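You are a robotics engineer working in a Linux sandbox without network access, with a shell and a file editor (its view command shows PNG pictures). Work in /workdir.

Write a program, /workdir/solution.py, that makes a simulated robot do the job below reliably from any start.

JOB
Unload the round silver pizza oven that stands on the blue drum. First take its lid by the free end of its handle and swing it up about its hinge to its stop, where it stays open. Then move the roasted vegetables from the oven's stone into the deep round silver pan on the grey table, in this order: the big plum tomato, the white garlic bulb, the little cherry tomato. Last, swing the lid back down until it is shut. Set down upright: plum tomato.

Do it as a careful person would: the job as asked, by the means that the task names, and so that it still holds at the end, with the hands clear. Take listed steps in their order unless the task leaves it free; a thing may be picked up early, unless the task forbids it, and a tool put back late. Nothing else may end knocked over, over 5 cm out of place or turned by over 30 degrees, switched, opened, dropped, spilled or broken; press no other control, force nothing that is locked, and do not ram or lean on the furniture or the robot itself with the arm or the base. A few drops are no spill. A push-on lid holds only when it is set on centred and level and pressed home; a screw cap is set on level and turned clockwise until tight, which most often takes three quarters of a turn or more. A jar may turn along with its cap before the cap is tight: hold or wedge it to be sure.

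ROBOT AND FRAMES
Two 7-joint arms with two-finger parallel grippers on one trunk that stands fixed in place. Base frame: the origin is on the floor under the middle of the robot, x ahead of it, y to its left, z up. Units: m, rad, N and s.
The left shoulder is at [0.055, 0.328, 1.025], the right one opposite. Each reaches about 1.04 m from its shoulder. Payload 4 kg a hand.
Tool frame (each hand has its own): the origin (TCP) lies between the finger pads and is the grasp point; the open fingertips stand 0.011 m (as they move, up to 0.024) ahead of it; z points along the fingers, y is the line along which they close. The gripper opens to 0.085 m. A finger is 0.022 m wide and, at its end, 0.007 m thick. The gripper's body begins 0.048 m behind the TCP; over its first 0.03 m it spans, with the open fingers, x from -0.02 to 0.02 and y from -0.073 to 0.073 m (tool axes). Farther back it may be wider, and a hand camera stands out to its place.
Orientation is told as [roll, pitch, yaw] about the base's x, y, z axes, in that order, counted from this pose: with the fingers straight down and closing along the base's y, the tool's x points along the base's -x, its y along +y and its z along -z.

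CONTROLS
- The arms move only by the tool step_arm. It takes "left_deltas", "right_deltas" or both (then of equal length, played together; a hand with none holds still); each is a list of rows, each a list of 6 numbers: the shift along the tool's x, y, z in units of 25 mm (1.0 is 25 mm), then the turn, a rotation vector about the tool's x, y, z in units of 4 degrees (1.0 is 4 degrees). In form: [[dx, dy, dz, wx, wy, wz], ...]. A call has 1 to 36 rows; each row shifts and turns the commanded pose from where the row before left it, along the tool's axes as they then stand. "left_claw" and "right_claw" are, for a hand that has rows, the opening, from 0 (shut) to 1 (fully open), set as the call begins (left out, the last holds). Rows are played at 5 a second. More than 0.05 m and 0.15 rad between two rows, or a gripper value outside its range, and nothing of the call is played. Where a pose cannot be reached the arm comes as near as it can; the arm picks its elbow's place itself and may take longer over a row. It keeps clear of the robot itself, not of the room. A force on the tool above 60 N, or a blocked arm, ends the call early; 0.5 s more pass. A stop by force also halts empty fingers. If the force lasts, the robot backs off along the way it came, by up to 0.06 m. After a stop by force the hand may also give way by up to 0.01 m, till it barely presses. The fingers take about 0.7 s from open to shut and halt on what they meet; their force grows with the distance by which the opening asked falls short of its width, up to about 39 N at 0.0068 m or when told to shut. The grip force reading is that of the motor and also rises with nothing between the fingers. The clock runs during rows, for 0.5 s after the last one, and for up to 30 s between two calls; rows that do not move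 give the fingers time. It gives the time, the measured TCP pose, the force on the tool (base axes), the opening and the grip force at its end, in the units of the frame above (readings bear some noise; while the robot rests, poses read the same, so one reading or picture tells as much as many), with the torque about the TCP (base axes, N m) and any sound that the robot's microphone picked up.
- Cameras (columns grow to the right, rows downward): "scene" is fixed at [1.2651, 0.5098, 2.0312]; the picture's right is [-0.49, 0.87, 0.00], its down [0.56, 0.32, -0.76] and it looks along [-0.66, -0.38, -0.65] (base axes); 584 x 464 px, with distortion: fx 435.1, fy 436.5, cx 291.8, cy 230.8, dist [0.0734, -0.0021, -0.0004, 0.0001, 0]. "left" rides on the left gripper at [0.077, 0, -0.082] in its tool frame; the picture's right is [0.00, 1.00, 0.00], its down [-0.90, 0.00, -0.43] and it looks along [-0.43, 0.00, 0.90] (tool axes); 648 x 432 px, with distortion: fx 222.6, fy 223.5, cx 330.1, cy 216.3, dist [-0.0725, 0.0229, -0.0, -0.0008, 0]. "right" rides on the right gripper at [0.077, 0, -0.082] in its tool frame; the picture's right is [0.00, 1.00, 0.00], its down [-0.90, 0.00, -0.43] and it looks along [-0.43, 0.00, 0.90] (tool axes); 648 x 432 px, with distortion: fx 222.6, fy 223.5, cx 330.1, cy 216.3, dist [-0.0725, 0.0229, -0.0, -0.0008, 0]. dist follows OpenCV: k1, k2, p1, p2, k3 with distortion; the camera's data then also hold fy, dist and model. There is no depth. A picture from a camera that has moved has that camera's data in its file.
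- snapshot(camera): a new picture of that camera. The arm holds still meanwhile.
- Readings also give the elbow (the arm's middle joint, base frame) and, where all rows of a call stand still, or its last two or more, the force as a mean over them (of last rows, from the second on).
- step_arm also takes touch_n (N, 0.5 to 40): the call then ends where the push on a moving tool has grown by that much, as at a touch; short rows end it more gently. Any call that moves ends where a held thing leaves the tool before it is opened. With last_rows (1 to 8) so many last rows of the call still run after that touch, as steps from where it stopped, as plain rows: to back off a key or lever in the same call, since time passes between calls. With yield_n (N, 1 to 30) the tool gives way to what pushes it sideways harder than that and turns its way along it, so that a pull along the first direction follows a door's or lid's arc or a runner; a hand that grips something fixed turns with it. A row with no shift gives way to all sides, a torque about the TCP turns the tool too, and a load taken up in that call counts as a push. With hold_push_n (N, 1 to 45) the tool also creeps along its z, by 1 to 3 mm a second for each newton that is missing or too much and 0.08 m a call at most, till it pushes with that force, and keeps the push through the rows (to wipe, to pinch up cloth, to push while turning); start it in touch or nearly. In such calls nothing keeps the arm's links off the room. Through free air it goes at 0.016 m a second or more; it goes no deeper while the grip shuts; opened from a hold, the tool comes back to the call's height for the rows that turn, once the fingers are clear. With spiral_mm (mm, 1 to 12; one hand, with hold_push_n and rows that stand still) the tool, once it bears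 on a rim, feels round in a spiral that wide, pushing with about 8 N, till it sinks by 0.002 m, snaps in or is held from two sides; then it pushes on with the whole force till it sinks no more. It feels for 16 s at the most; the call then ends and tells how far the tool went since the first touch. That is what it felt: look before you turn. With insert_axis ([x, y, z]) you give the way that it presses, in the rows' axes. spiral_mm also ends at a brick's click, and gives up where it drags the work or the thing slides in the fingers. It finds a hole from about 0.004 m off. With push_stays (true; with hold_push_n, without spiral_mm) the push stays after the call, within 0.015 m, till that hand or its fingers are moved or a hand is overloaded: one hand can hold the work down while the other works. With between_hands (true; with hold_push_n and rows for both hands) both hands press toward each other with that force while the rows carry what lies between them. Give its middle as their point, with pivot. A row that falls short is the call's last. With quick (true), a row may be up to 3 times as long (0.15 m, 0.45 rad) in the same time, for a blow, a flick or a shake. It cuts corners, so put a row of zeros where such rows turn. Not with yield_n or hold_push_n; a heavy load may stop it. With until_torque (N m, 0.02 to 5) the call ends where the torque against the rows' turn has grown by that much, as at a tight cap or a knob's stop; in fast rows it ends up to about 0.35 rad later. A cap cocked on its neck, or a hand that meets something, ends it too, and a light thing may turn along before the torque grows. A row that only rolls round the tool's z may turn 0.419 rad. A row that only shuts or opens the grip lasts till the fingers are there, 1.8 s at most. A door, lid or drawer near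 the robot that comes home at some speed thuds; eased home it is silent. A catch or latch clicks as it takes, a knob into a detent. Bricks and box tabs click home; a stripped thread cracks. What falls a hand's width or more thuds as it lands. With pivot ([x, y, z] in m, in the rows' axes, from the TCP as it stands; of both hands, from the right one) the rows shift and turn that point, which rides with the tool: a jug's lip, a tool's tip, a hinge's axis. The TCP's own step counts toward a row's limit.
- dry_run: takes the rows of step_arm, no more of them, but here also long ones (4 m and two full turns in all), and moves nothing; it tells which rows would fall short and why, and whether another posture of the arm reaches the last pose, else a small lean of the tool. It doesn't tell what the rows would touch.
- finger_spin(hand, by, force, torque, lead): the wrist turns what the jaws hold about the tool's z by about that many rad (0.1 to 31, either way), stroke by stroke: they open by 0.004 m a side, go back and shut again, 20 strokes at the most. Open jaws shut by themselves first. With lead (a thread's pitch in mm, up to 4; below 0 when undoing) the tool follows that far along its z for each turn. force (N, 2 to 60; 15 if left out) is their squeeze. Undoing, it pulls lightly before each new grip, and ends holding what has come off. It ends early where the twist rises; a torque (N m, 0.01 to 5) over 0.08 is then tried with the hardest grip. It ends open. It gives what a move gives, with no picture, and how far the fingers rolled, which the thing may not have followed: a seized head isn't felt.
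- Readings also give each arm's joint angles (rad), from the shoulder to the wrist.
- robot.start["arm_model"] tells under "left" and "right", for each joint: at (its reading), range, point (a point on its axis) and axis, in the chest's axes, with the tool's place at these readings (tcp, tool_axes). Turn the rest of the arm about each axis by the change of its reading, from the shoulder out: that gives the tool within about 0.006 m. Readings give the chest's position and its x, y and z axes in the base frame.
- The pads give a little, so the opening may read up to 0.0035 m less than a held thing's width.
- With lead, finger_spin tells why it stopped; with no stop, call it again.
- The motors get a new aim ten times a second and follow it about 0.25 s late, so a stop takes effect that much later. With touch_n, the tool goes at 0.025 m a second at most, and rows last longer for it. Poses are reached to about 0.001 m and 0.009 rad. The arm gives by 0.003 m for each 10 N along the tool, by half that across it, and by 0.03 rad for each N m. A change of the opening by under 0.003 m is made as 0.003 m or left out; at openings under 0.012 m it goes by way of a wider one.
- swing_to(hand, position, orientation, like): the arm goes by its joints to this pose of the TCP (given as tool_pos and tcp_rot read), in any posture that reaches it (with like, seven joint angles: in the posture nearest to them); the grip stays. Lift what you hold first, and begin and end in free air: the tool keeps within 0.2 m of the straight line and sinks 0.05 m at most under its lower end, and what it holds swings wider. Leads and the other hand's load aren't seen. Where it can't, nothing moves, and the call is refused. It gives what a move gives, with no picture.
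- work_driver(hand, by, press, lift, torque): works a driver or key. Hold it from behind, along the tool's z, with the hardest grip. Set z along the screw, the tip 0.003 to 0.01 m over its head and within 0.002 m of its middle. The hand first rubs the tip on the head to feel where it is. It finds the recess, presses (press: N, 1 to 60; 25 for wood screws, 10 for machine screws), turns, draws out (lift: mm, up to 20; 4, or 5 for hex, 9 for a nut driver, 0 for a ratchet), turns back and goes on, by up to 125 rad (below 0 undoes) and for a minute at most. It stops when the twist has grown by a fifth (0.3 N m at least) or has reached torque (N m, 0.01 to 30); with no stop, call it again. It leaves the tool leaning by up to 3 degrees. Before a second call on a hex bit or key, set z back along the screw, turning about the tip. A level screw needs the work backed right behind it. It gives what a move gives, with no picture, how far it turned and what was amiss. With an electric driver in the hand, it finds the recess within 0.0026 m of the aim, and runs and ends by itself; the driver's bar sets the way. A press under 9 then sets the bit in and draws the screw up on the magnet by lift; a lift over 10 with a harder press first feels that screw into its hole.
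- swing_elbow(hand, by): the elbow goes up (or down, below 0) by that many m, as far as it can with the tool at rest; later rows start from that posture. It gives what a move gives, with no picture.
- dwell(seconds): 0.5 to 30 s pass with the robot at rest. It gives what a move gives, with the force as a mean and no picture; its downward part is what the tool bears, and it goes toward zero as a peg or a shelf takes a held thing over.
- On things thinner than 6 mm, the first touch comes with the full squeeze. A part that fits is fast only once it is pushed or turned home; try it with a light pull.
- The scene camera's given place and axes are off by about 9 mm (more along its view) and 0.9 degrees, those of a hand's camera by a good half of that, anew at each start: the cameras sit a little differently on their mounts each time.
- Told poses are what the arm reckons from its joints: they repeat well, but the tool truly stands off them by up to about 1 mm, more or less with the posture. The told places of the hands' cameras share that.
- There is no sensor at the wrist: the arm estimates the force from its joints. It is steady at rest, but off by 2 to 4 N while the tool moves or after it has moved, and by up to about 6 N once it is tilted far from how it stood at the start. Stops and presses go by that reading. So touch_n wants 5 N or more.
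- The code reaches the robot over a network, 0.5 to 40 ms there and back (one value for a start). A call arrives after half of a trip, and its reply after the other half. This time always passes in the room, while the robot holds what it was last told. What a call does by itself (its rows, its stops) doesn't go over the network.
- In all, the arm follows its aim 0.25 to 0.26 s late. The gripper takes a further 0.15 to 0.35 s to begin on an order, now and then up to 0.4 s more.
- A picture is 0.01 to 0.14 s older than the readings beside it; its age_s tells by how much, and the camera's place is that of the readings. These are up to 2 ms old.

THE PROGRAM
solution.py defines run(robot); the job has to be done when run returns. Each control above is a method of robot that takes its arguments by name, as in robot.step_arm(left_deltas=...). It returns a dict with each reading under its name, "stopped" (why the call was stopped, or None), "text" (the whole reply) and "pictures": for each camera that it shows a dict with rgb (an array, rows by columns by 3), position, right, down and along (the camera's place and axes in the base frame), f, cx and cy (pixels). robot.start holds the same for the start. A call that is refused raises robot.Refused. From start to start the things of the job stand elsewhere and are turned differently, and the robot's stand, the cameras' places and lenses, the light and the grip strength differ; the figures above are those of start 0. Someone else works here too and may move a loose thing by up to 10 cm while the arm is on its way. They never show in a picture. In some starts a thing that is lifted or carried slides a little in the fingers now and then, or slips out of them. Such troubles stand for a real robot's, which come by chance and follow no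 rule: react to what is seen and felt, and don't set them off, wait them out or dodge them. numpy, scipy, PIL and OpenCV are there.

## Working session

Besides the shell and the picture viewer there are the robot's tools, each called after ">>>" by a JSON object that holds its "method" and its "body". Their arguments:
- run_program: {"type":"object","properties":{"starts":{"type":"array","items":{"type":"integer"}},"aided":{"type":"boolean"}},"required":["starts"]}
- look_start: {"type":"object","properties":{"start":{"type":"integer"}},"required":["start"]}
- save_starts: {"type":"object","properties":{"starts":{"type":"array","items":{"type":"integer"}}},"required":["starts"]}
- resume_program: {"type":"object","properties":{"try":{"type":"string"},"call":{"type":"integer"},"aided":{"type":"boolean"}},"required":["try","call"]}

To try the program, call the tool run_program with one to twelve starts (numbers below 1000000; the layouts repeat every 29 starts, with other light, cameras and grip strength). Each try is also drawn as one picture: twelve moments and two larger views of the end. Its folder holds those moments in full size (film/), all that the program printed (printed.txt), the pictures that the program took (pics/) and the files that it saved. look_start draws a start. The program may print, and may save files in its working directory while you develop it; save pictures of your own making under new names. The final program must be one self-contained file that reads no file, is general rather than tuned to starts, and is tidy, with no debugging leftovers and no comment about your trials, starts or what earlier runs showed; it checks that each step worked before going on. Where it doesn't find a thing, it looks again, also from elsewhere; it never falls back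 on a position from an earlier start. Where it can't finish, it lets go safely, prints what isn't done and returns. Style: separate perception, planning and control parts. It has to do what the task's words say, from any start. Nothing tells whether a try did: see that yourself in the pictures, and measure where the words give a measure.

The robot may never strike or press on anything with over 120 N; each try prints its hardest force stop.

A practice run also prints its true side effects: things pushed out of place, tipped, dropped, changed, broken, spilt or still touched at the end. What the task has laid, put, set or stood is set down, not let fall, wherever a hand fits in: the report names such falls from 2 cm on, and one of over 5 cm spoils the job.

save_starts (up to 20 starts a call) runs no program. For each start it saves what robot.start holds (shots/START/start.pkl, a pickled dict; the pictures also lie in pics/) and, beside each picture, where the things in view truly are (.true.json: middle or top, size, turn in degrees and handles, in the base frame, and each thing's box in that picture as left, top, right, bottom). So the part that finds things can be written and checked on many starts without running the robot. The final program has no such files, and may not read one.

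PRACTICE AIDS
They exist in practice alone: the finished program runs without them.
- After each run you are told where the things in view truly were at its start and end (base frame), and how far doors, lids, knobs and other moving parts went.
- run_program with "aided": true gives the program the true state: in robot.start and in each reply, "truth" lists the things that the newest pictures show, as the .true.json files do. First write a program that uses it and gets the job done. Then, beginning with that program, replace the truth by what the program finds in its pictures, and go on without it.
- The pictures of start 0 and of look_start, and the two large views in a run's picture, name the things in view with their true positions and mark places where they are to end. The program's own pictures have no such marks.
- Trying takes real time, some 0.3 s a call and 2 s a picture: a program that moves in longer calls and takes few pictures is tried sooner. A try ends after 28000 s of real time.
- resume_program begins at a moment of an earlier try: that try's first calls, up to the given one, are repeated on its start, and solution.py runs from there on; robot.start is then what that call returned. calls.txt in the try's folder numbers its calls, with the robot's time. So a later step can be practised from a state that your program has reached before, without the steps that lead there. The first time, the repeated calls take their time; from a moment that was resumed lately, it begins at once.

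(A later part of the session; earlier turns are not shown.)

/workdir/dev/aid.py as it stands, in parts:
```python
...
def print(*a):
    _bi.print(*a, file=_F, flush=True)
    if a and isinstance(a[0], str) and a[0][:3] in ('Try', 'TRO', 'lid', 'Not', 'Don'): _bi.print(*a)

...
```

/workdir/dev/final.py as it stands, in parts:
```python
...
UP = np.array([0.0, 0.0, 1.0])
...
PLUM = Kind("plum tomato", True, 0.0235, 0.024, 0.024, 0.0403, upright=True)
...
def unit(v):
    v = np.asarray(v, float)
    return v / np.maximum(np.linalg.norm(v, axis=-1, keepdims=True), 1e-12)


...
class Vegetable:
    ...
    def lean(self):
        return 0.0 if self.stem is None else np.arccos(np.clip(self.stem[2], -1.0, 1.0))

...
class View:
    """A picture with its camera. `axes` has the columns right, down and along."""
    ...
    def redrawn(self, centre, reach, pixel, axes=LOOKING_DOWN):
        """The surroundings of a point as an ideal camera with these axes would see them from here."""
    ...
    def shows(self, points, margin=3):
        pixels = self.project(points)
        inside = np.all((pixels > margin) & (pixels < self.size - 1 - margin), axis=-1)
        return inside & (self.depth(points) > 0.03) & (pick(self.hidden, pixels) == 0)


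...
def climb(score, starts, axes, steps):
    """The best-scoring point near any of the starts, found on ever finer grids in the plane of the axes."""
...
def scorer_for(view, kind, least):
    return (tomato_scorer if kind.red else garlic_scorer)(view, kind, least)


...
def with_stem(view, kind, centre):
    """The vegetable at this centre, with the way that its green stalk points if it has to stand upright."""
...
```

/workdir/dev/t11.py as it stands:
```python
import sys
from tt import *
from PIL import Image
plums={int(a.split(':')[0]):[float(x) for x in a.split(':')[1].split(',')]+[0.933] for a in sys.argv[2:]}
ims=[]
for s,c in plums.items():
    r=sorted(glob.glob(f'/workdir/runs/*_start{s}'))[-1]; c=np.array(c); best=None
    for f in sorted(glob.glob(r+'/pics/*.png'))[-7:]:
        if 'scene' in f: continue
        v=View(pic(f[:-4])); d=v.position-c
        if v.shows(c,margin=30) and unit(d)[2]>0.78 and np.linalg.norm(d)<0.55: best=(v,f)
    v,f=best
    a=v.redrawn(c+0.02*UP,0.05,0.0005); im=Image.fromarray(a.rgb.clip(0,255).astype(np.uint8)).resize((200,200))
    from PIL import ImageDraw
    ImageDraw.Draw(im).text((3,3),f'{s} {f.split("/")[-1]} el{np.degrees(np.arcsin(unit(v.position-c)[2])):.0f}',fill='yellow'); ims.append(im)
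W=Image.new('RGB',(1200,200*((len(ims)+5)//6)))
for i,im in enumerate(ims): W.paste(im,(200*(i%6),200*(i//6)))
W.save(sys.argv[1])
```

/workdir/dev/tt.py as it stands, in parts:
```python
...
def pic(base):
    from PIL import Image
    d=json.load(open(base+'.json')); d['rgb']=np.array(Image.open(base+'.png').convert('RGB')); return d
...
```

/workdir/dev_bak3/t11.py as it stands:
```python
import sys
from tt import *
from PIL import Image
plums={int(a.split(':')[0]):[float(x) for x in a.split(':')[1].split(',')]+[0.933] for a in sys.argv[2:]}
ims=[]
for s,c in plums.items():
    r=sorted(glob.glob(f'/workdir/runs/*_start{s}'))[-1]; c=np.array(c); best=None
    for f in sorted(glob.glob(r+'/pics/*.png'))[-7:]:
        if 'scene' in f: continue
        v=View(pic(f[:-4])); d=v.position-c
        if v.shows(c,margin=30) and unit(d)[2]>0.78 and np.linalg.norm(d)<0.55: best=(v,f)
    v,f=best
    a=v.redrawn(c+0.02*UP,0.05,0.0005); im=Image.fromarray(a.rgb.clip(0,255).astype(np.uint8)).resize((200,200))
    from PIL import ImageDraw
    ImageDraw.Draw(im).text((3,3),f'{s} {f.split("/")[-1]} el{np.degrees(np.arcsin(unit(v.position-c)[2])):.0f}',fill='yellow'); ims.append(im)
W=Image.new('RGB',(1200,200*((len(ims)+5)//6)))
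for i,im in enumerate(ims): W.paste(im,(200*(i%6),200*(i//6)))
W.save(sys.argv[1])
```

>>> {"method": "run_program", "body": {"starts": [406,407,408,409,410,411]}}

```text
start 406: the program ran to its end; ended at 274 s after 144 calls; force stops 0; side effects: none; picture: runs/036_start406/film.png
truly, at the start (base frame, m): pizza oven lid middle [0.665, -0.239, 1.183], turned to -0.0 degrees (shut 0.0, open 58.0); deep pizza pan middle [0.672, 0.21, 0.92], turned -145.0 degrees; oven thermometer needle middle [0.453, -0.126, 0.928], turned to 13.0 degrees (shut 0.0, open 250.0); slicer carriage middle [0.684, 0.514, 1.09], slid to 0.0 (shut 0.0, open 0.13); oven gas knob middle [0.582, -0.611, 0.949], turned to -0.0 degrees (shut 0.0, open 180.0); slicer gauge plate middle [0.63, 0.633, 1.069], slid to 0.0 (shut 0.0, open 0.008); slicer food pusher middle [0.714, 0.583, 1.102], slid to -0.0 (shut 0.0, open 0.15); crumpled paper towel middle [0.665, -0.518, 0.872], its own corners [[0.614, -0.485, 0.869], [0.607, -0.536, 0.869], [0.715, -0.552, 0.869], [0.723, -0.501, 0.868]], 99% lying open; slicer thickness knob middle [0.615, 0.693, 1.011], turned to 0.0 degrees (shut 0.0, open 180.0)
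truly, at the end (base frame, m): pizza oven lid middle [0.665, -0.239, 1.183], turned to -0.0 degrees (shut 0.0, open 58.0); plum tomato middle [0.626, 0.175, 0.933]; deep pizza pan middle [0.672, 0.21, 0.92], turned -145.0 degrees; garlic bulb middle [0.75, 0.163, 0.935], turned 78.0 degrees; cherry tomato middle [0.581, 0.251, 0.923], turned 142.0 degrees; slicer gauge plate middle [0.63, 0.633, 1.069], slid to 0.0 (shut 0.0, open 0.008)
truly, parts that move: pizza oven lid turns from 0 (shut) to 58 (open) degrees: -0 at the start, -0 to 58 on the way, -0 at the end; oven thermometer needle turns from 0 (shut) to 250 (open) degrees: 13 at the start, 13 to 13 on the way, 13 at the end; slicer carriage slides from 0 (shut) to 130 (open) mm: 0 at the start, 0 to 0 on the way, 0 at the end; oven gas knob turns from 0 (shut) to 180 (open) degrees: -0 at the start, -0 to -0 on the way, -0 at the end; slicer gauge plate slides from 0 (shut) to 8 (open) mm: 0 at the start, 0 to 0 on the way, 0 at the end; slicer food pusher slides from 0 (shut) to 150 (open) mm: -0 at the start, -0 to -0 on the way, -0 at the end; slicer thickness knob turns from 0 (shut) to 180 (open) degrees: 0 at the start, 0 to 0 on the way, 0 at the end
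Done: the vegetables are in the pan and the lid is shut.

start 407: the program ran to its end; ended at 273 s after 139 calls; force stops 0; side effects: none; picture: runs/036_start407/film.png
truly, at the start (base frame, m): pizza oven lid middle [0.615, -0.189, 1.183], turned to -0.0 degrees (shut 0.0, open 58.0); deep pizza pan middle [0.646, 0.255, 0.92], turned -176.0 degrees; oven gas knob middle [0.532, -0.561, 0.949], turned to -0.0 degrees (shut 0.0, open 180.0); crumpled paper towel middle [0.615, -0.468, 0.872], its own corners [[0.564, -0.435, 0.869], [0.557, -0.486, 0.869], [0.665, -0.502, 0.869], [0.673, -0.451, 0.868]], 99% lying open; slicer carriage middle [0.634, 0.564, 1.09], slid to 0.0 (shut 0.0, open 0.13); slicer gauge plate middle [0.58, 0.683, 1.069], slid to 0.0 (shut 0.0, open 0.008); slicer food pusher middle [0.664, 0.633, 1.102], slid to -0.0 (shut 0.0, open 0.15)
truly, at the end (base frame, m): pizza oven lid middle [0.615, -0.189, 1.183], turned to -0.0 degrees (shut 0.0, open 58.0); plum tomato middle [0.623, 0.225, 0.933]; deep pizza pan middle [0.646, 0.255, 0.92], turned -176.0 degrees; garlic bulb middle [0.56, 0.302, 0.935], turned -110.0 degrees; cherry tomato middle [0.555, 0.215, 0.923], turned 109.0 degrees
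truly, parts that move: pizza oven lid turns from 0 (shut) to 58 (open) degrees: -0 at the start, -0 to 58 on the way, -0 at the end; oven gas knob turns from 0 (shut) to 180 (open) degrees: -0 at the start, -0 to -0 on the way, -0 at the end; slicer carriage slides from 0 (shut) to 130 (open) mm: 0 at the start, 0 to 0 on the way, 0 at the end; slicer gauge plate slides from 0 (shut) to 8 (open) mm: 0 at the start, 0 to 0 on the way, 0 at the end; slicer food pusher slides from 0 (shut) to 150 (open) mm: -0 at the start, -0 to -0 on the way, -0 at the end; oven igniter key slides from 0 (shut) to 3 (open) mm: -0 at the start, -0 to -0 on the way, -0 at the end; oven thermometer needle turns from 0 (shut) to 250 (open) degrees: 13 at the start, 13 to 13 on the way, 13 at the end
Done: the vegetables are in the pan and the lid is shut.

start 408: the program ran to its end; ended at 311 s after 149 calls; force stops 0; side effects: none; picture: runs/036_start408/film.png
truly, at the start (base frame, m): pizza oven lid middle [0.665, -0.189, 1.183], turned to -0.0 degrees (shut 0.0, open 58.0); deep pizza pan middle [0.651, 0.263, 0.92], turned 54.0 degrees; oven thermometer needle middle [0.453, -0.076, 0.928], turned to 13.0 degrees (shut 0.0, open 250.0); oven gas knob middle [0.582, -0.561, 0.949], turned to -0.0 degrees (shut 0.0, open 180.0); slicer carriage middle [0.684, 0.564, 1.09], slid to 0.0 (shut 0.0, open 0.13); crumpled paper towel middle [0.665, -0.468, 0.872], its own corners [[0.614, -0.435, 0.869], [0.607, -0.486, 0.869], [0.715, -0.502, 0.869], [0.723, -0.451, 0.868]], 99% lying open; slicer gauge plate middle [0.63, 0.683, 1.069], slid to 0.0 (shut 0.0, open 0.008)
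truly, at the end (base frame, m): pizza oven lid middle [0.665, -0.189, 1.183], turned to -0.0 degrees (shut 0.0, open 58.0); plum tomato middle [0.587, 0.186, 0.933]; deep pizza pan middle [0.651, 0.263, 0.92], turned 54.0 degrees; garlic bulb middle [0.578, 0.32, 0.935], turned -115.0 degrees; cherry tomato middle [0.678, 0.26, 0.923], turned 134.0 degrees; slicer gauge plate middle [0.63, 0.683, 1.069], slid to 0.0 (shut 0.0, open 0.008); extractor pull cord middle [-0.26, -0.56, 1.412], slid to -0.0 (shut 0.0, open 0.012)
truly, parts that move: pizza oven lid turns from 0 (shut) to 58 (open) degrees: -0 at the start, -0 to 58 on the way, -0 at the end; oven thermometer needle turns from 0 (shut) to 250 (open) degrees: 13 at the start, 13 to 13 on the way, 13 at the end; oven gas knob turns from 0 (shut) to 180 (open) degrees: -0 at the start, -0 to -0 on the way, -0 at the end; slicer carriage slides from 0 (shut) to 130 (open) mm: 0 at the start, 0 to 0 on the way, 0 at the end; slicer gauge plate slides from 0 (shut) to 8 (open) mm: 0 at the start, 0 to 0 on the way, 0 at the end; oven igniter key slides from 0 (shut) to 3 (open) mm: -0 at the start, -0 to -0 on the way, -0 at the end; slicer food pusher slides from 0 (shut) to 150 (open) mm: -0 at the start, -0 to -0 on the way, -0 at the end; slicer thickness knob turns from 0 (shut) to 180 (open) degrees: 0 at the start, 0 to 0 on the way, 0 at the end
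Done: the vegetables are in the pan and the lid is shut.

start 409: the program ran to its end; ended at 279 s after 144 calls; force stops 0; side effects: none; picture: runs/036_start409/film.png
truly, at the start (base frame, m): pizza oven lid middle [0.835, 0.139, 1.183], turned to -0.0 degrees (shut 0.0, open 58.0); deep pizza pan middle [0.897, -0.252, 0.92], turned 139.0 degrees; round kitchen scale middle [0.398, -0.388, 1.07], turned 90.0 degrees; tall oregano tin middle [0.382, -0.238, 1.104], turned 110.0 degrees; shortening tub middle [0.365, 0.295, 1.168], turned 60.0 degrees; potato straws bag middle [0.433, -0.537, 1.061]; black padded pouch middle [0.431, -0.131, 1.067]; plastic tag middle [0.559, -0.377, 0.909], turned 65.0 degrees; white coffee thermos middle [0.321, -0.138, 1.175], turned 170.0 degrees; blue bag roll middle [0.305, -0.551, 1.079], turned 91.0 degrees; thermos cap middle [0.318, -0.152, 1.296], turned 170.0 degrees; can opener key middle [0.401, -0.635, 1.079], turned to 0.0 degrees (shut 0.0, open 360.0); can opener middle [0.393, -0.687, 1.058], turned 82.0 degrees; yeast jar middle [0.398, 0.018, 1.115], turned 150.0 degrees; annatto jar middle [0.398, 0.018, 1.246], turned 60.0 degrees; slicer carriage middle [0.816, -0.614, 1.09], slid to 0.0 (shut 0.0, open 0.13)
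truly, at the end (base frame, m): pizza oven lid middle [0.835, 0.139, 1.183], turned to -0.0 degrees (shut 0.0, open 58.0); plum tomato middle [0.869, -0.3, 0.933]; deep pizza pan middle [0.897, -0.252, 0.92], turned 139.0 degrees; garlic bulb middle [0.89, -0.181, 0.935], turned -65.0 degrees; cherry tomato middle [0.794, -0.266, 0.923], turned 152.0 degrees; blue bag roll middle [0.305, -0.551, 1.079], turned 91.0 degrees; shortening tub middle [0.365, 0.295, 1.168], turned 60.0 degrees; can opener key middle [0.401, -0.635, 1.079], turned to 0.0 degrees (shut 0.0, open 360.0); margarine tub middle [0.35, -0.822, 1.109], turned 100.0 degrees; can opener middle [0.393, -0.687, 1.058], turned 82.0 degrees; potato straws bag middle [0.433, -0.537, 1.061]; round kitchen scale middle [0.398, -0.388, 1.07], turned 90.0 degrees
truly, parts that move: pizza oven lid turns from 0 (shut) to 58 (open) degrees: -0 at the start, -0 to 58 on the way, -0 at the end; can opener key turns from 0 (shut) to 360 (open) degrees: 0 at the start, 0 to 0 on the way, 0 at the end; slicer carriage slides from 0 (shut) to 130 (open) mm: 0 at the start, 0 to 0 on the way, 0 at the end; slicer food pusher slides from 0 (shut) to 150 (open) mm: -0 at the start, -0 to -0 on the way, -0 at the end; oven gas knob turns from 0 (shut) to 180 (open) degrees: -0 at the start, -0 to -0 on the way, -0 at the end; oven igniter key slides from 0 (shut) to 3 (open) mm: -0 at the start, -0 to -0 on the way, -0 at the end; slicer gauge plate slides from 0 (shut) to 8 (open) mm: 0 at the start, 0 to 0 on the way, 0 at the end
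Done: the vegetables are in the pan and the lid is shut.

start 410: the program ran to its end; ended at 268 s after 137 calls; force stops 0; side effects: none; picture: runs/036_start410/film.png
truly, at the start (base frame, m): pizza oven lid middle [0.615, -0.189, 1.183], turned to -0.0 degrees (shut 0.0, open 58.0); deep pizza pan middle [0.512, 0.217, 0.92], turned -55.0 degrees; oven gas knob middle [0.532, -0.561, 0.949], turned to -0.0 degrees (shut 0.0, open 180.0); crumpled paper towel middle [0.615, -0.468, 0.872], its own corners [[0.564, -0.435, 0.869], [0.557, -0.486, 0.869], [0.665, -0.502, 0.869], [0.673, -0.451, 0.868]], 99% lying open; slicer carriage middle [0.634, 0.564, 1.09], slid to 0.0 (shut 0.0, open 0.13); slicer gauge plate middle [0.58, 0.683, 1.069], slid to 0.0 (shut 0.0, open 0.008); slicer food pusher middle [0.664, 0.633, 1.102], slid to -0.0 (shut 0.0, open 0.15)
truly, at the end (base frame, m): pizza oven lid middle [0.615, -0.189, 1.183], turned to -0.0 degrees (shut 0.0, open 58.0); plum tomato middle [0.509, 0.203, 0.933]; deep pizza pan middle [0.512, 0.217, 0.92], turned -55.0 degrees; garlic bulb middle [0.498, 0.3, 0.935], turned -42.0 degrees; cherry tomato middle [0.608, 0.198, 0.923], turned -90.0 degrees; extractor pull cord middle [-0.31, -0.56, 1.412], slid to -0.0 (shut 0.0, open 0.012); slicer gauge plate middle [0.58, 0.683, 1.069], slid to 0.0 (shut 0.0, open 0.008); slicer carriage middle [0.634, 0.564, 1.09], slid to 0.0 (shut 0.0, open 0.13)
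truly, parts that move: pizza oven lid turns from 0 (shut) to 58 (open) degrees: -0 at the start, -0 to 58 on the way, -0 at the end; oven gas knob turns from 0 (shut) to 180 (open) degrees: -0 at the start, -0 to -0 on the way, -0 at the end; slicer carriage slides from 0 (shut) to 130 (open) mm: 0 at the start, 0 to 0 on the way, 0 at the end; slicer gauge plate slides from 0 (shut) to 8 (open) mm: 0 at the start, 0 to 0 on the way, 0 at the end; slicer food pusher slides from 0 (shut) to 150 (open) mm: -0 at the start, -0 to -0 on the way, -0 at the end; oven igniter key slides from 0 (shut) to 3 (open) mm: -0 at the start, -0 to -0 on the way, -0 at the end; slicer thickness knob turns from 0 (shut) to 180 (open) degrees: 0 at the start, 0 to 0 on the way, 0 at the end; oven thermometer needle turns from 0 (shut) to 250 (open) degrees: 13 at the start, 13 to 13 on the way, 13 at the end
Done: the vegetables are in the pan and the lid is shut.

start 411: the program ran to its end; ended at 276 s after 140 calls; force stops 0; side effects: none; picture: runs/036_start411/film.png
truly, at the start (base frame, m): pizza oven lid middle [0.665, -0.239, 1.183], turned to -0.0 degrees (shut 0.0, open 58.0); deep pizza pan middle [0.695, 0.262, 0.92], turned -174.0 degrees; oven igniter key middle [0.463, -0.138, 1.026], slid to -0.0 (shut 0.0, open 0.003); oven thermometer needle middle [0.453, -0.126, 0.928], turned to 13.0 degrees (shut 0.0, open 250.0); slicer carriage middle [0.684, 0.514, 1.09], slid to 0.0 (shut 0.0, open 0.13); oven gas knob middle [0.582, -0.611, 0.949], turned to -0.0 degrees (shut 0.0, open 180.0); slicer gauge plate middle [0.63, 0.633, 1.069], slid to 0.0 (shut 0.0, open 0.008); slicer food pusher middle [0.714, 0.583, 1.102], slid to -0.0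 (shut 0.0, open 0.15); crumpled paper towel middle [0.665, -0.518, 0.872], its own corners [[0.614, -0.485, 0.869], [0.607, -0.536, 0.869], [0.715, -0.552, 0.869], [0.723, -0.501, 0.868]], 99% lying open; slicer thickness knob middle [0.615, 0.693, 1.011], turned to 0.0 degrees (shut 0.0, open 180.0)
truly, at the end (base frame, m): pizza oven lid middle [0.665, -0.239, 1.183], turned to -0.0 degrees (shut 0.0, open 58.0); plum tomato middle [0.68, 0.252, 0.933]; deep pizza pan middle [0.695, 0.262, 0.92], turned -174.0 degrees; garlic bulb middle [0.656, 0.169, 0.935], turned 119.0 degrees; cherry tomato middle [0.598, 0.264, 0.923], turned -168.0 degrees
truly, parts that move: pizza oven lid turns from 0 (shut) to 58 (open) degrees: -0 at the start, -0 to 58 on the way, -0 at the end; oven igniter key slides from 0 (shut) to 3 (open) mm: -0 at the start, -0 to -0 on the way, -0 at the end; oven thermometer needle turns from 0 (shut) to 250 (open) degrees: 13 at the start, 13 to 13 on the way, 13 at the end; slicer carriage slides from 0 (shut) to 130 (open) mm: 0 at the start, 0 to 0 on the way, 0 at the end; oven gas knob turns from 0 (shut) to 180 (open) degrees: -0 at the start, -0 to -0 on the way, -0 at the end; slicer gauge plate slides from 0 (shut) to 8 (open) mm: 0 at the start, 0 to 0 on the way, 0 at the end; slicer food pusher slides from 0 (shut) to 150 (open) mm: -0 at the start, -0 to -0 on the way, -0 at the end; slicer thickness knob turns from 0 (shut) to 180 (open) degrees: 0 at the start, 0 to 0 on the way, 0 at the end
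Done: the vegetables are in the pan and the lid is shut.
```

>>> {"method": "run_program", "body": {"starts": [412,413,414,415,416,417]}}

```text
start 412: the program ran to its end; ended at 269 s after 136 calls; force stops 0; side effects: none; picture: runs/037_start412/film.png
truly, at the start (base frame, m): pizza oven lid middle [0.665, -0.239, 1.183], turned to -0.0 degrees (shut 0.0, open 58.0); deep pizza pan middle [0.638, 0.208, 0.92], turned 161.0 degrees; oven thermometer needle middle [0.453, -0.126, 0.928], turned to 13.0 degrees (shut 0.0, open 250.0); slicer carriage middle [0.684, 0.514, 1.09], slid to 0.0 (shut 0.0, open 0.13); oven gas knob middle [0.582, -0.611, 0.949], turned to -0.0 degrees (shut 0.0, open 180.0); slicer gauge plate middle [0.63, 0.633, 1.069], slid to 0.0 (shut 0.0, open 0.008); slicer food pusher middle [0.714, 0.583, 1.102], slid to -0.0 (shut 0.0, open 0.15); crumpled paper towel middle [0.665, -0.518, 0.872], its own corners [[0.614, -0.485, 0.869], [0.607, -0.536, 0.869], [0.715, -0.552, 0.869], [0.723, -0.501, 0.868]], 99% lying open; slicer thickness knob middle [0.615, 0.693, 1.011], turned to 0.0 degrees (shut 0.0, open 180.0)
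truly, at the end (base frame, m): pizza oven lid middle [0.665, -0.239, 1.183], turned to -0.0 degrees (shut 0.0, open 58.0); plum tomato middle [0.626, 0.209, 0.933]; deep pizza pan middle [0.638, 0.208, 0.92], turned 161.0 degrees; garlic bulb middle [0.572, 0.132, 0.935], turned 11.0 degrees; cherry tomato middle [0.555, 0.255, 0.923], turned -148.0 degrees; slicer gauge plate middle [0.63, 0.633, 1.069], slid to 0.0 (shut 0.0, open 0.008); slicer carriage middle [0.684, 0.514, 1.09], slid to 0.0 (shut 0.0, open 0.13); slicer food pusher middle [0.714, 0.583, 1.102], slid to -0.0 (shut 0.0, open 0.15)
truly, parts that move: pizza oven lid turns from 0 (shut) to 58 (open) degrees: -0 at the start, -0 to 58 on the way, -0 at the end; oven thermometer needle turns from 0 (shut) to 250 (open) degrees: 13 at the start, 13 to 13 on the way, 13 at the end; slicer carriage slides from 0 (shut) to 130 (open) mm: 0 at the start, 0 to 0 on the way, 0 at the end; oven gas knob turns from 0 (shut) to 180 (open) degrees: -0 at the start, -0 to -0 on the way, -0 at the end; slicer gauge plate slides from 0 (shut) to 8 (open) mm: 0 at the start, 0 to 0 on the way, 0 at the end; slicer food pusher slides from 0 (shut) to 150 (open) mm: -0 at the start, -0 to -0 on the way, -0 at the end; slicer thickness knob turns from 0 (shut) to 180 (open) degrees: 0 at the start, 0 to 0 on the way, 0 at the end; oven igniter key slides from 0 (shut) to 3 (open) mm: -0 at the start, -0 to -0 on the way, -0 at the end
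Done: the vegetables are in the pan and the lid is shut.

start 413: the program ran to its end; ended at 269 s after 139 calls; force stops 0; side effects: none; picture: runs/037_start413/film.png
truly, at the start (base frame, m): pizza oven lid middle [0.615, -0.289, 1.183], turned to -0.0 degrees (shut 0.0, open 58.0); deep pizza pan middle [0.575, 0.131, 0.92], turned 92.0 degrees; slicer carriage middle [0.634, 0.464, 1.09], slid to 0.0 (shut 0.0, open 0.13); slicer gauge plate middle [0.58, 0.583, 1.069], slid to 0.0 (shut 0.0, open 0.008); oven gas knob middle [0.532, -0.661, 0.949], turned to -0.0 degrees (shut 0.0, open 180.0); slicer food pusher middle [0.664, 0.533, 1.102], slid to -0.0 (shut 0.0, open 0.15); slicer thickness knob middle [0.565, 0.643, 1.011], turned to 0.0 degrees (shut 0.0, open 180.0); crumpled paper towel middle [0.615, -0.568, 0.872], its own corners [[0.564, -0.535, 0.869], [0.557, -0.586, 0.869], [0.665, -0.602, 0.869], [0.673, -0.551, 0.868]], 99% lying open; deli slicer frame middle [0.656, 0.587, 1.069], turned -90.0 degrees
truly, at the end (base frame, m): pizza oven lid middle [0.615, -0.289, 1.183], turned to -0.0 degrees (shut 0.0, open 58.0); plum tomato middle [0.558, 0.137, 0.933]; deep pizza pan middle [0.575, 0.131, 0.92], turned 92.0 degrees; garlic bulb middle [0.506, 0.054, 0.935], turned 172.0 degrees; cherry tomato middle [0.646, 0.074, 0.923], turned 147.0 degrees; slicer gauge plate middle [0.58, 0.583, 1.069], slid to 0.0 (shut 0.0, open 0.008); extractor pull cord middle [-0.31, -0.66, 1.412], slid to -0.0 (shut 0.0, open 0.012); slicer food pusher middle [0.664, 0.533, 1.102], slid to -0.0 (shut 0.0, open 0.15); slicer carriage middle [0.634, 0.464, 1.09], slid to 0.0 (shut 0.0, open 0.13)
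truly, parts that move: pizza oven lid turns from 0 (shut) to 58 (open) degrees: -0 at the start, -0 to 58 on the way, -0 at the end; slicer carriage slides from 0 (shut) to 130 (open) mm: 0 at the start, 0 to 0 on the way, 0 at the end; slicer gauge plate slides from 0 (shut) to 8 (open) mm: 0 at the start, 0 to 0 on the way, 0 at the end; oven gas knob turns from 0 (shut) to 180 (open) degrees: -0 at the start, -0 to -0 on the way, -0 at the end; slicer food pusher slides from 0 (shut) to 150 (open) mm: -0 at the start, -0 to -0 on the way, -0 at the end; slicer thickness knob turns from 0 (shut) to 180 (open) degrees: 0 at the start, 0 to 0 on the way, 0 at the end; oven igniter key slides from 0 (shut) to 3 (open) mm: -0 at the start, -0 to -0 on the way, -0 at the end; oven thermometer needle turns from 0 (shut) to 250 (open) degrees: 13 at the start, 13 to 13 on the way, 13 at the end
Done: the vegetables are in the pan and the lid is shut.

start 414: the program ran to its end; ended at 266 s after 137 calls; force stops 0; side effects: none; picture: runs/037_start414/film.png
truly, at the start (base frame, m): pizza oven lid middle [0.715, -0.239, 1.183], turned to -0.0 degrees (shut 0.0, open 58.0); deep pizza pan middle [0.706, 0.206, 0.92], turned 158.0 degrees; oven igniter key middle [0.513, -0.138, 1.026], slid to -0.0 (shut 0.0, open 0.003); oven thermometer needle middle [0.503, -0.126, 0.928], turned to 13.0 degrees (shut 0.0, open 250.0); slicer carriage middle [0.734, 0.514, 1.09], slid to 0.0 (shut 0.0, open 0.13); oven gas knob middle [0.632, -0.611, 0.949], turned to -0.0 degrees (shut 0.0, open 180.0); slicer gauge plate middle [0.68, 0.633, 1.069], slid to 0.0 (shut 0.0, open 0.008)
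truly, at the end (base frame, m): pizza oven lid middle [0.715, -0.239, 1.183], turned to -0.0 degrees (shut 0.0, open 58.0); plum tomato middle [0.662, 0.144, 0.933]; deep pizza pan middle [0.706, 0.206, 0.92], turned 157.0 degrees; garlic bulb middle [0.657, 0.283, 0.935], turned -112.0 degrees; cherry tomato middle [0.611, 0.209, 0.923], turned -122.0 degrees
truly, parts that move: pizza oven lid turns from 0 (shut) to 58 (open) degrees: -0 at the start, -0 to 58 on the way, -0 at the end; oven igniter key slides from 0 (shut) to 3 (open) mm: -0 at the start, -0 to -0 on the way, -0 at the end; oven thermometer needle turns from 0 (shut) to 250 (open) degrees: 13 at the start, 13 to 13 on the way, 13 at the end; slicer carriage slides from 0 (shut) to 130 (open) mm: 0 at the start, 0 to 0 on the way, 0 at the end; oven gas knob turns from 0 (shut) to 180 (open) degrees: -0 at the start, -0 to -0 on the way, -0 at the end; slicer gauge plate slides from 0 (shut) to 8 (open) mm: 0 at the start, 0 to 0 on the way, 0 at the end; slicer food pusher slides from 0 (shut) to 150 (open) mm: -0 at the start, -0 to -0 on the way, -0 at the end; slicer thickness knob turns from 0 (shut) to 180 (open) degrees: 0 at the start, 0 to 0 on the way, 0 at the end
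Done: the vegetables are in the pan and the lid is shut.

start 415: the program ran to its end; ended at 290 s after 144 calls; force stops 0; side effects: none; picture: runs/037_start415/film.png
truly, at the start (base frame, m): pizza oven lid middle [0.852, -0.053, 1.183], turned to -0.0 degrees (shut 0.0, open 58.0); deep pizza pan middle [0.586, 0.258, 0.92], turned -131.0 degrees; slicer carriage middle [0.333, 0.493, 1.09], slid to 0.0 (shut 0.0, open 0.13); slicer food pusher middle [0.304, 0.564, 1.102], slid to -0.0 (shut 0.0, open 0.15); slicer gauge plate middle [0.211, 0.54, 1.069], slid to 0.0 (shut 0.0, open 0.008); deli slicer frame middle [0.261, 0.596, 1.069], turned -45.0 degrees; oven igniter key middle [0.637, -0.124, 1.026], slid to -0.0 (shut 0.0, open 0.003); plastic tag middle [0.545, 0.644, 0.909], turned -70.0 degrees
truly, at the end (base frame, m): pizza oven lid middle [0.852, -0.053, 1.183], turned to -0.0 degrees (shut 0.0, open 58.0); plum tomato middle [0.587, 0.263, 0.933]; deep pizza pan middle [0.586, 0.258, 0.92], turned -131.0 degrees; garlic bulb middle [0.601, 0.172, 0.935], turned 116.0 degrees; cherry tomato middle [0.5, 0.251, 0.923], turned -131.0 degrees; slicer gauge plate middle [0.211, 0.54, 1.069], slid to 0.0 (shut 0.0, open 0.008); slicer food pusher middle [0.304, 0.564, 1.102], slid to -0.0 (shut 0.0, open 0.15); deli slicer frame middle [0.261, 0.596, 1.069], turned -45.0 degrees
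truly, parts that move: pizza oven lid turns from 0 (shut) to 58 (open) degrees: -0 at the start, -0 to 58 on the way, -0 at the end; slicer carriage slides from 0 (shut) to 130 (open) mm: 0 at the start, 0 to 0 on the way, 0 at the end; slicer food pusher slides from 0 (shut) to 150 (open) mm: -0 at the start, -0 to -0 on the way, -0 at the end; slicer gauge plate slides from 0 (shut) to 8 (open) mm: 0 at the start, 0 to 0 on the way, 0 at the end; oven igniter key slides from 0 (shut) to 3 (open) mm: -0 at the start, -0 to -0 on the way, -0 at the end; oven thermometer needle turns from 0 (shut) to 250 (open) degrees: 13 at the start, 13 to 13 on the way, 13 at the end; oven gas knob turns from 0 (shut) to 180 (open) degrees: -0 at the start, -0 to -0 on the way, -0 at the end
Done: the vegetables are in the pan and the lid is shut.

start 416: the program ran to its end; ended at 283 s after 140 calls; force stops 0; side effects: none; picture: runs/037_start416/film.png
truly, at the start (base frame, m): pizza oven lid middle [0.665, -0.239, 1.183], turned to -0.0 degrees (shut 0.0, open 58.0); deep pizza pan middle [0.65, 0.22, 0.92], turned -61.0 degrees; oven thermometer needle middle [0.453, -0.126, 0.928], turned to 13.0 degrees (shut 0.0, open 250.0); slicer carriage middle [0.684, 0.514, 1.09], slid to 0.0 (shut 0.0, open 0.13); oven gas knob middle [0.582, -0.611, 0.949], turned to -0.0 degrees (shut 0.0, open 180.0); slicer gauge plate middle [0.63, 0.633, 1.069], slid to 0.0 (shut 0.0, open 0.008); slicer food pusher middle [0.714, 0.583, 1.102], slid to -0.0 (shut 0.0, open 0.15); slicer thickness knob middle [0.615, 0.693, 1.011], turned to 0.0 degrees (shut 0.0, open 180.0)
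truly, at the end (base frame, m): pizza oven lid middle [0.665, -0.239, 1.183], turned to -0.0 degrees (shut 0.0, open 58.0); plum tomato middle [0.611, 0.202, 0.933]; deep pizza pan middle [0.65, 0.22, 0.92], turned -61.0 degrees; garlic bulb middle [0.691, 0.132, 0.935], turned -106.0 degrees; cherry tomato middle [0.607, 0.132, 0.923], turned -50.0 degrees; extractor pull cord middle [-0.26, -0.61, 1.412], slid to -0.0 (shut 0.0, open 0.012)
truly, parts that move: pizza oven lid turns from 0 (shut) to 58 (open) degrees: -0 at the start, -0 to 58 on the way, -0 at the end; oven thermometer needle turns from 0 (shut) to 250 (open) degrees: 13 at the start, 13 to 13 on the way, 13 at the end; slicer carriage slides from 0 (shut) to 130 (open) mm: 0 at the start, 0 to 0 on the way, 0 at the end; oven gas knob turns from 0 (shut) to 180 (open) degrees: -0 at the start, -0 to -0 on the way, -0 at the end; slicer gauge plate slides from 0 (shut) to 8 (open) mm: 0 at the start, 0 to 0 on the way, 0 at the end; slicer food pusher slides from 0 (shut) to 150 (open) mm: -0 at the start, -0 to -0 on the way, -0 at the end; slicer thickness knob turns from 0 (shut) to 180 (open) degrees: 0 at the start, 0 to 0 on the way, 0 at the end; oven igniter key slides from 0 (shut) to 3 (open) mm: -0 at the start, -0 to -0 on the way, -0 at the end
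Done: the vegetables are in the pan and the lid is shut.

start 417: the program ran to its end; ended at 268 s after 136 calls; force stops 0; side effects: none; picture: runs/037_start417/film.png
truly, at the start (base frame, m): pizza oven lid middle [0.615, -0.189, 1.183], turned to -0.0 degrees (shut 0.0, open 58.0); deep pizza pan middle [0.596, 0.27, 0.92], turned -154.0 degrees; oven gas knob middle [0.532, -0.561, 0.949], turned to -0.0 degrees (shut 0.0, open 180.0); crumpled paper towel middle [0.615, -0.468, 0.872], its own corners [[0.564, -0.435, 0.869], [0.557, -0.486, 0.869], [0.665, -0.502, 0.869], [0.673, -0.451, 0.868]], 99% lying open; slicer carriage middle [0.634, 0.564, 1.09], slid to 0.0 (shut 0.0, open 0.13); slicer gauge plate middle [0.58, 0.683, 1.069], slid to 0.0 (shut 0.0, open 0.008); slicer food pusher middle [0.664, 0.633, 1.102], slid to -0.0 (shut 0.0, open 0.15)
truly, at the end (base frame, m): pizza oven lid middle [0.615, -0.189, 1.183], turned to -0.0 degrees (shut 0.0, open 58.0); plum tomato middle [0.582, 0.228, 0.933]; deep pizza pan middle [0.596, 0.27, 0.92], turned -154.0 degrees; garlic bulb middle [0.5, 0.267, 0.935], turned 125.0 degrees; cherry tomato middle [0.537, 0.185, 0.923], turned -121.0 degrees; extractor pull cord middle [-0.31, -0.56, 1.412], slid to -0.0 (shut 0.0, open 0.012); slicer gauge plate middle [0.58, 0.683, 1.069], slid to 0.0 (shut 0.0, open 0.008)
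truly, parts that move: pizza oven lid turns from 0 (shut) to 58 (open) degrees: -0 at the start, -0 to 58 on the way, -0 at the end; oven gas knob turns from 0 (shut) to 180 (open) degrees: -0 at the start, -0 to -0 on the way, -0 at the end; slicer carriage slides from 0 (shut) to 130 (open) mm: 0 at the start, 0 to 0 on the way, 0 at the end; slicer gauge plate slides from 0 (shut) to 8 (open) mm: 0 at the start, 0 to 0 on the way, 0 at the end; slicer food pusher slides from 0 (shut) to 150 (open) mm: -0 at the start, -0 to -0 on the way, -0 at the end; oven thermometer needle turns from 0 (shut) to 250 (open) degrees: 13 at the start, 13 to 13 on the way, 13 at the end; oven igniter key slides from 0 (shut) to 3 (open) mm: -0 at the start, -0 to -0 on the way, -0 at the end; slicer thickness knob turns from 0 (shut) to 180 (open) degrees: 0 at the start, 0 to 0 on the way, 0 at the end
Done: the vegetables are in the pan and the lid is shut.
```

```bash
cd /workdir/dev; python3 t11.py /tmp/plums.png 406:0.626,0.175 407:0.623,0.225 408:0.587,0.186 409:0.869,-0.3 410:0.509,0.203 411:0.68,0.252 412:0.626,0.209 413:0.558,0.137 414:0.662,0.144 415:0.587,0.263 416:0.611,0.202 417:0.582,0.228; cd ..; cat runs/03[67]*/printed.txt | sort | uniq -c; for r in runs/03[67]*; do cmp $r/solution.py solution.py; done; echo compared
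```

```text
     12 Done: the vegetables are in the pan and the lid is shut.
compared
```

View /tmp/plums.png

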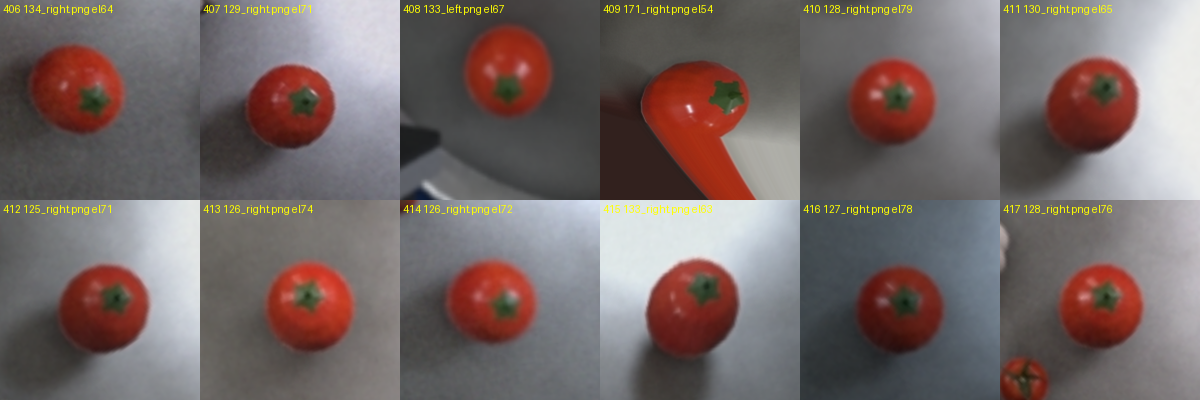

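View /workdir/runs/037_start414/film.png

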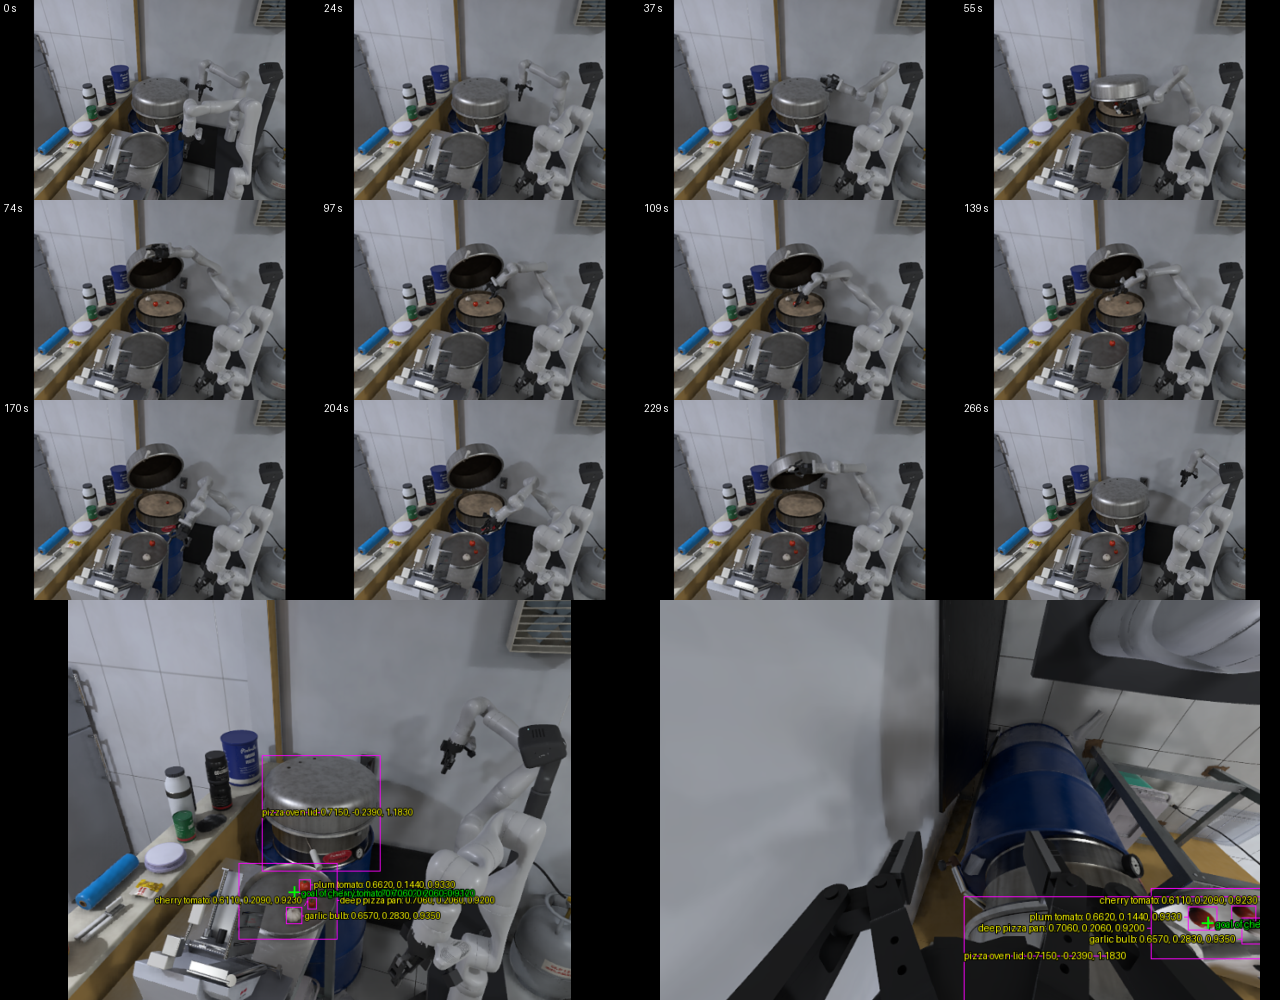

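```bash
cd /workdir/dev; cat > t17.py <<'P'
from tt import *
from PIL import Image
P={406:(0.626,0.175),407:(0.623,0.225),408:(0.587,0.186),409:(0.869,-0.3),410:(0.509,0.203),411:(0.68,0.252),412:(0.626,0.209),413:(0.558,0.137),414:(0.662,0.144),415:(0.587,0.263),416:(0.611,0.202),417:(0.582,0.228)}
ims=[]
for s,c in P.items():
    r=sorted(glob.glob(f'/workdir/runs/*_start{s}'))[-1]; c=np.array([*c,0.933]); out=[]
    for f in sorted(glob.glob(r+'/pics/*.png'))[-8:]:
        if 'scene' in f: continue
        v=View(pic(f[:-4])); d=v.position-c
        if v.shows(c,margin=30) and unit(d)[2]>0.6 and np.linalg.norm(d)<0.55:
            a=v.redrawn(c,0.06,0.0012); sc=scorer_for(a,PLUM,0.9)
            score,cc=climb(sc,[c],np.eye(3),(0.003,0.001))
            if score>0.7:
                out.append(f'{np.degrees(with_stem(v,PLUM,cc).lean()):.0f}')
                if s==409: ims.append(Image.fromarray(v.redrawn(c+0.02*UP,0.05,0.0005).rgb.clip(0,255).astype(np.uint8)).resize((200,200)))
    print(s,out)
W=Image.new('RGB',(200*max(len(ims),1),200))
for i,im in enumerate(ims): W.paste(im,(200*i,0))
W.save('/tmp/p409.png')
P
python3 t17.py; cd ..; cmp solution.py dev/final.py && cp solution.py dev_bak3/final_12of12.py; grep -n "#" solution.py | grep -iv "====\|----" | grep -i "start \|trial\|run \|tried\|earlier"
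```

```text
406 ['3', '1', '1', '2']
407 ['6', '9', '4', '4', '4', '2']
408 ['4']
409 ['9', '7', '1', '1', '1']
410 ['3']
411 ['1', '2', '2', '2']
412 ['3', '2', '1', '5']
413 ['7', '6', '2']
414 ['8', '5', '5', '3']
415 ['7', '6', '3', '4']
416 ['2', '5', '6', '2']
417 ['2', '2', '2', '1']
```

View /tmp/p409.png

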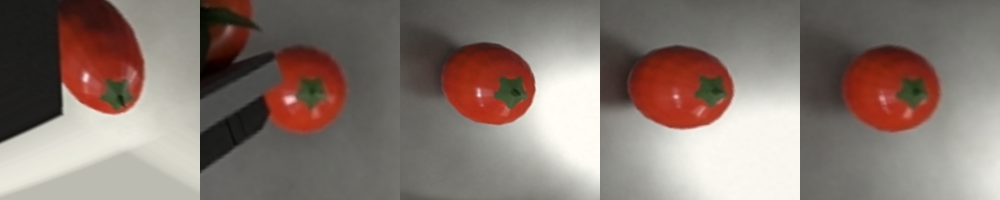

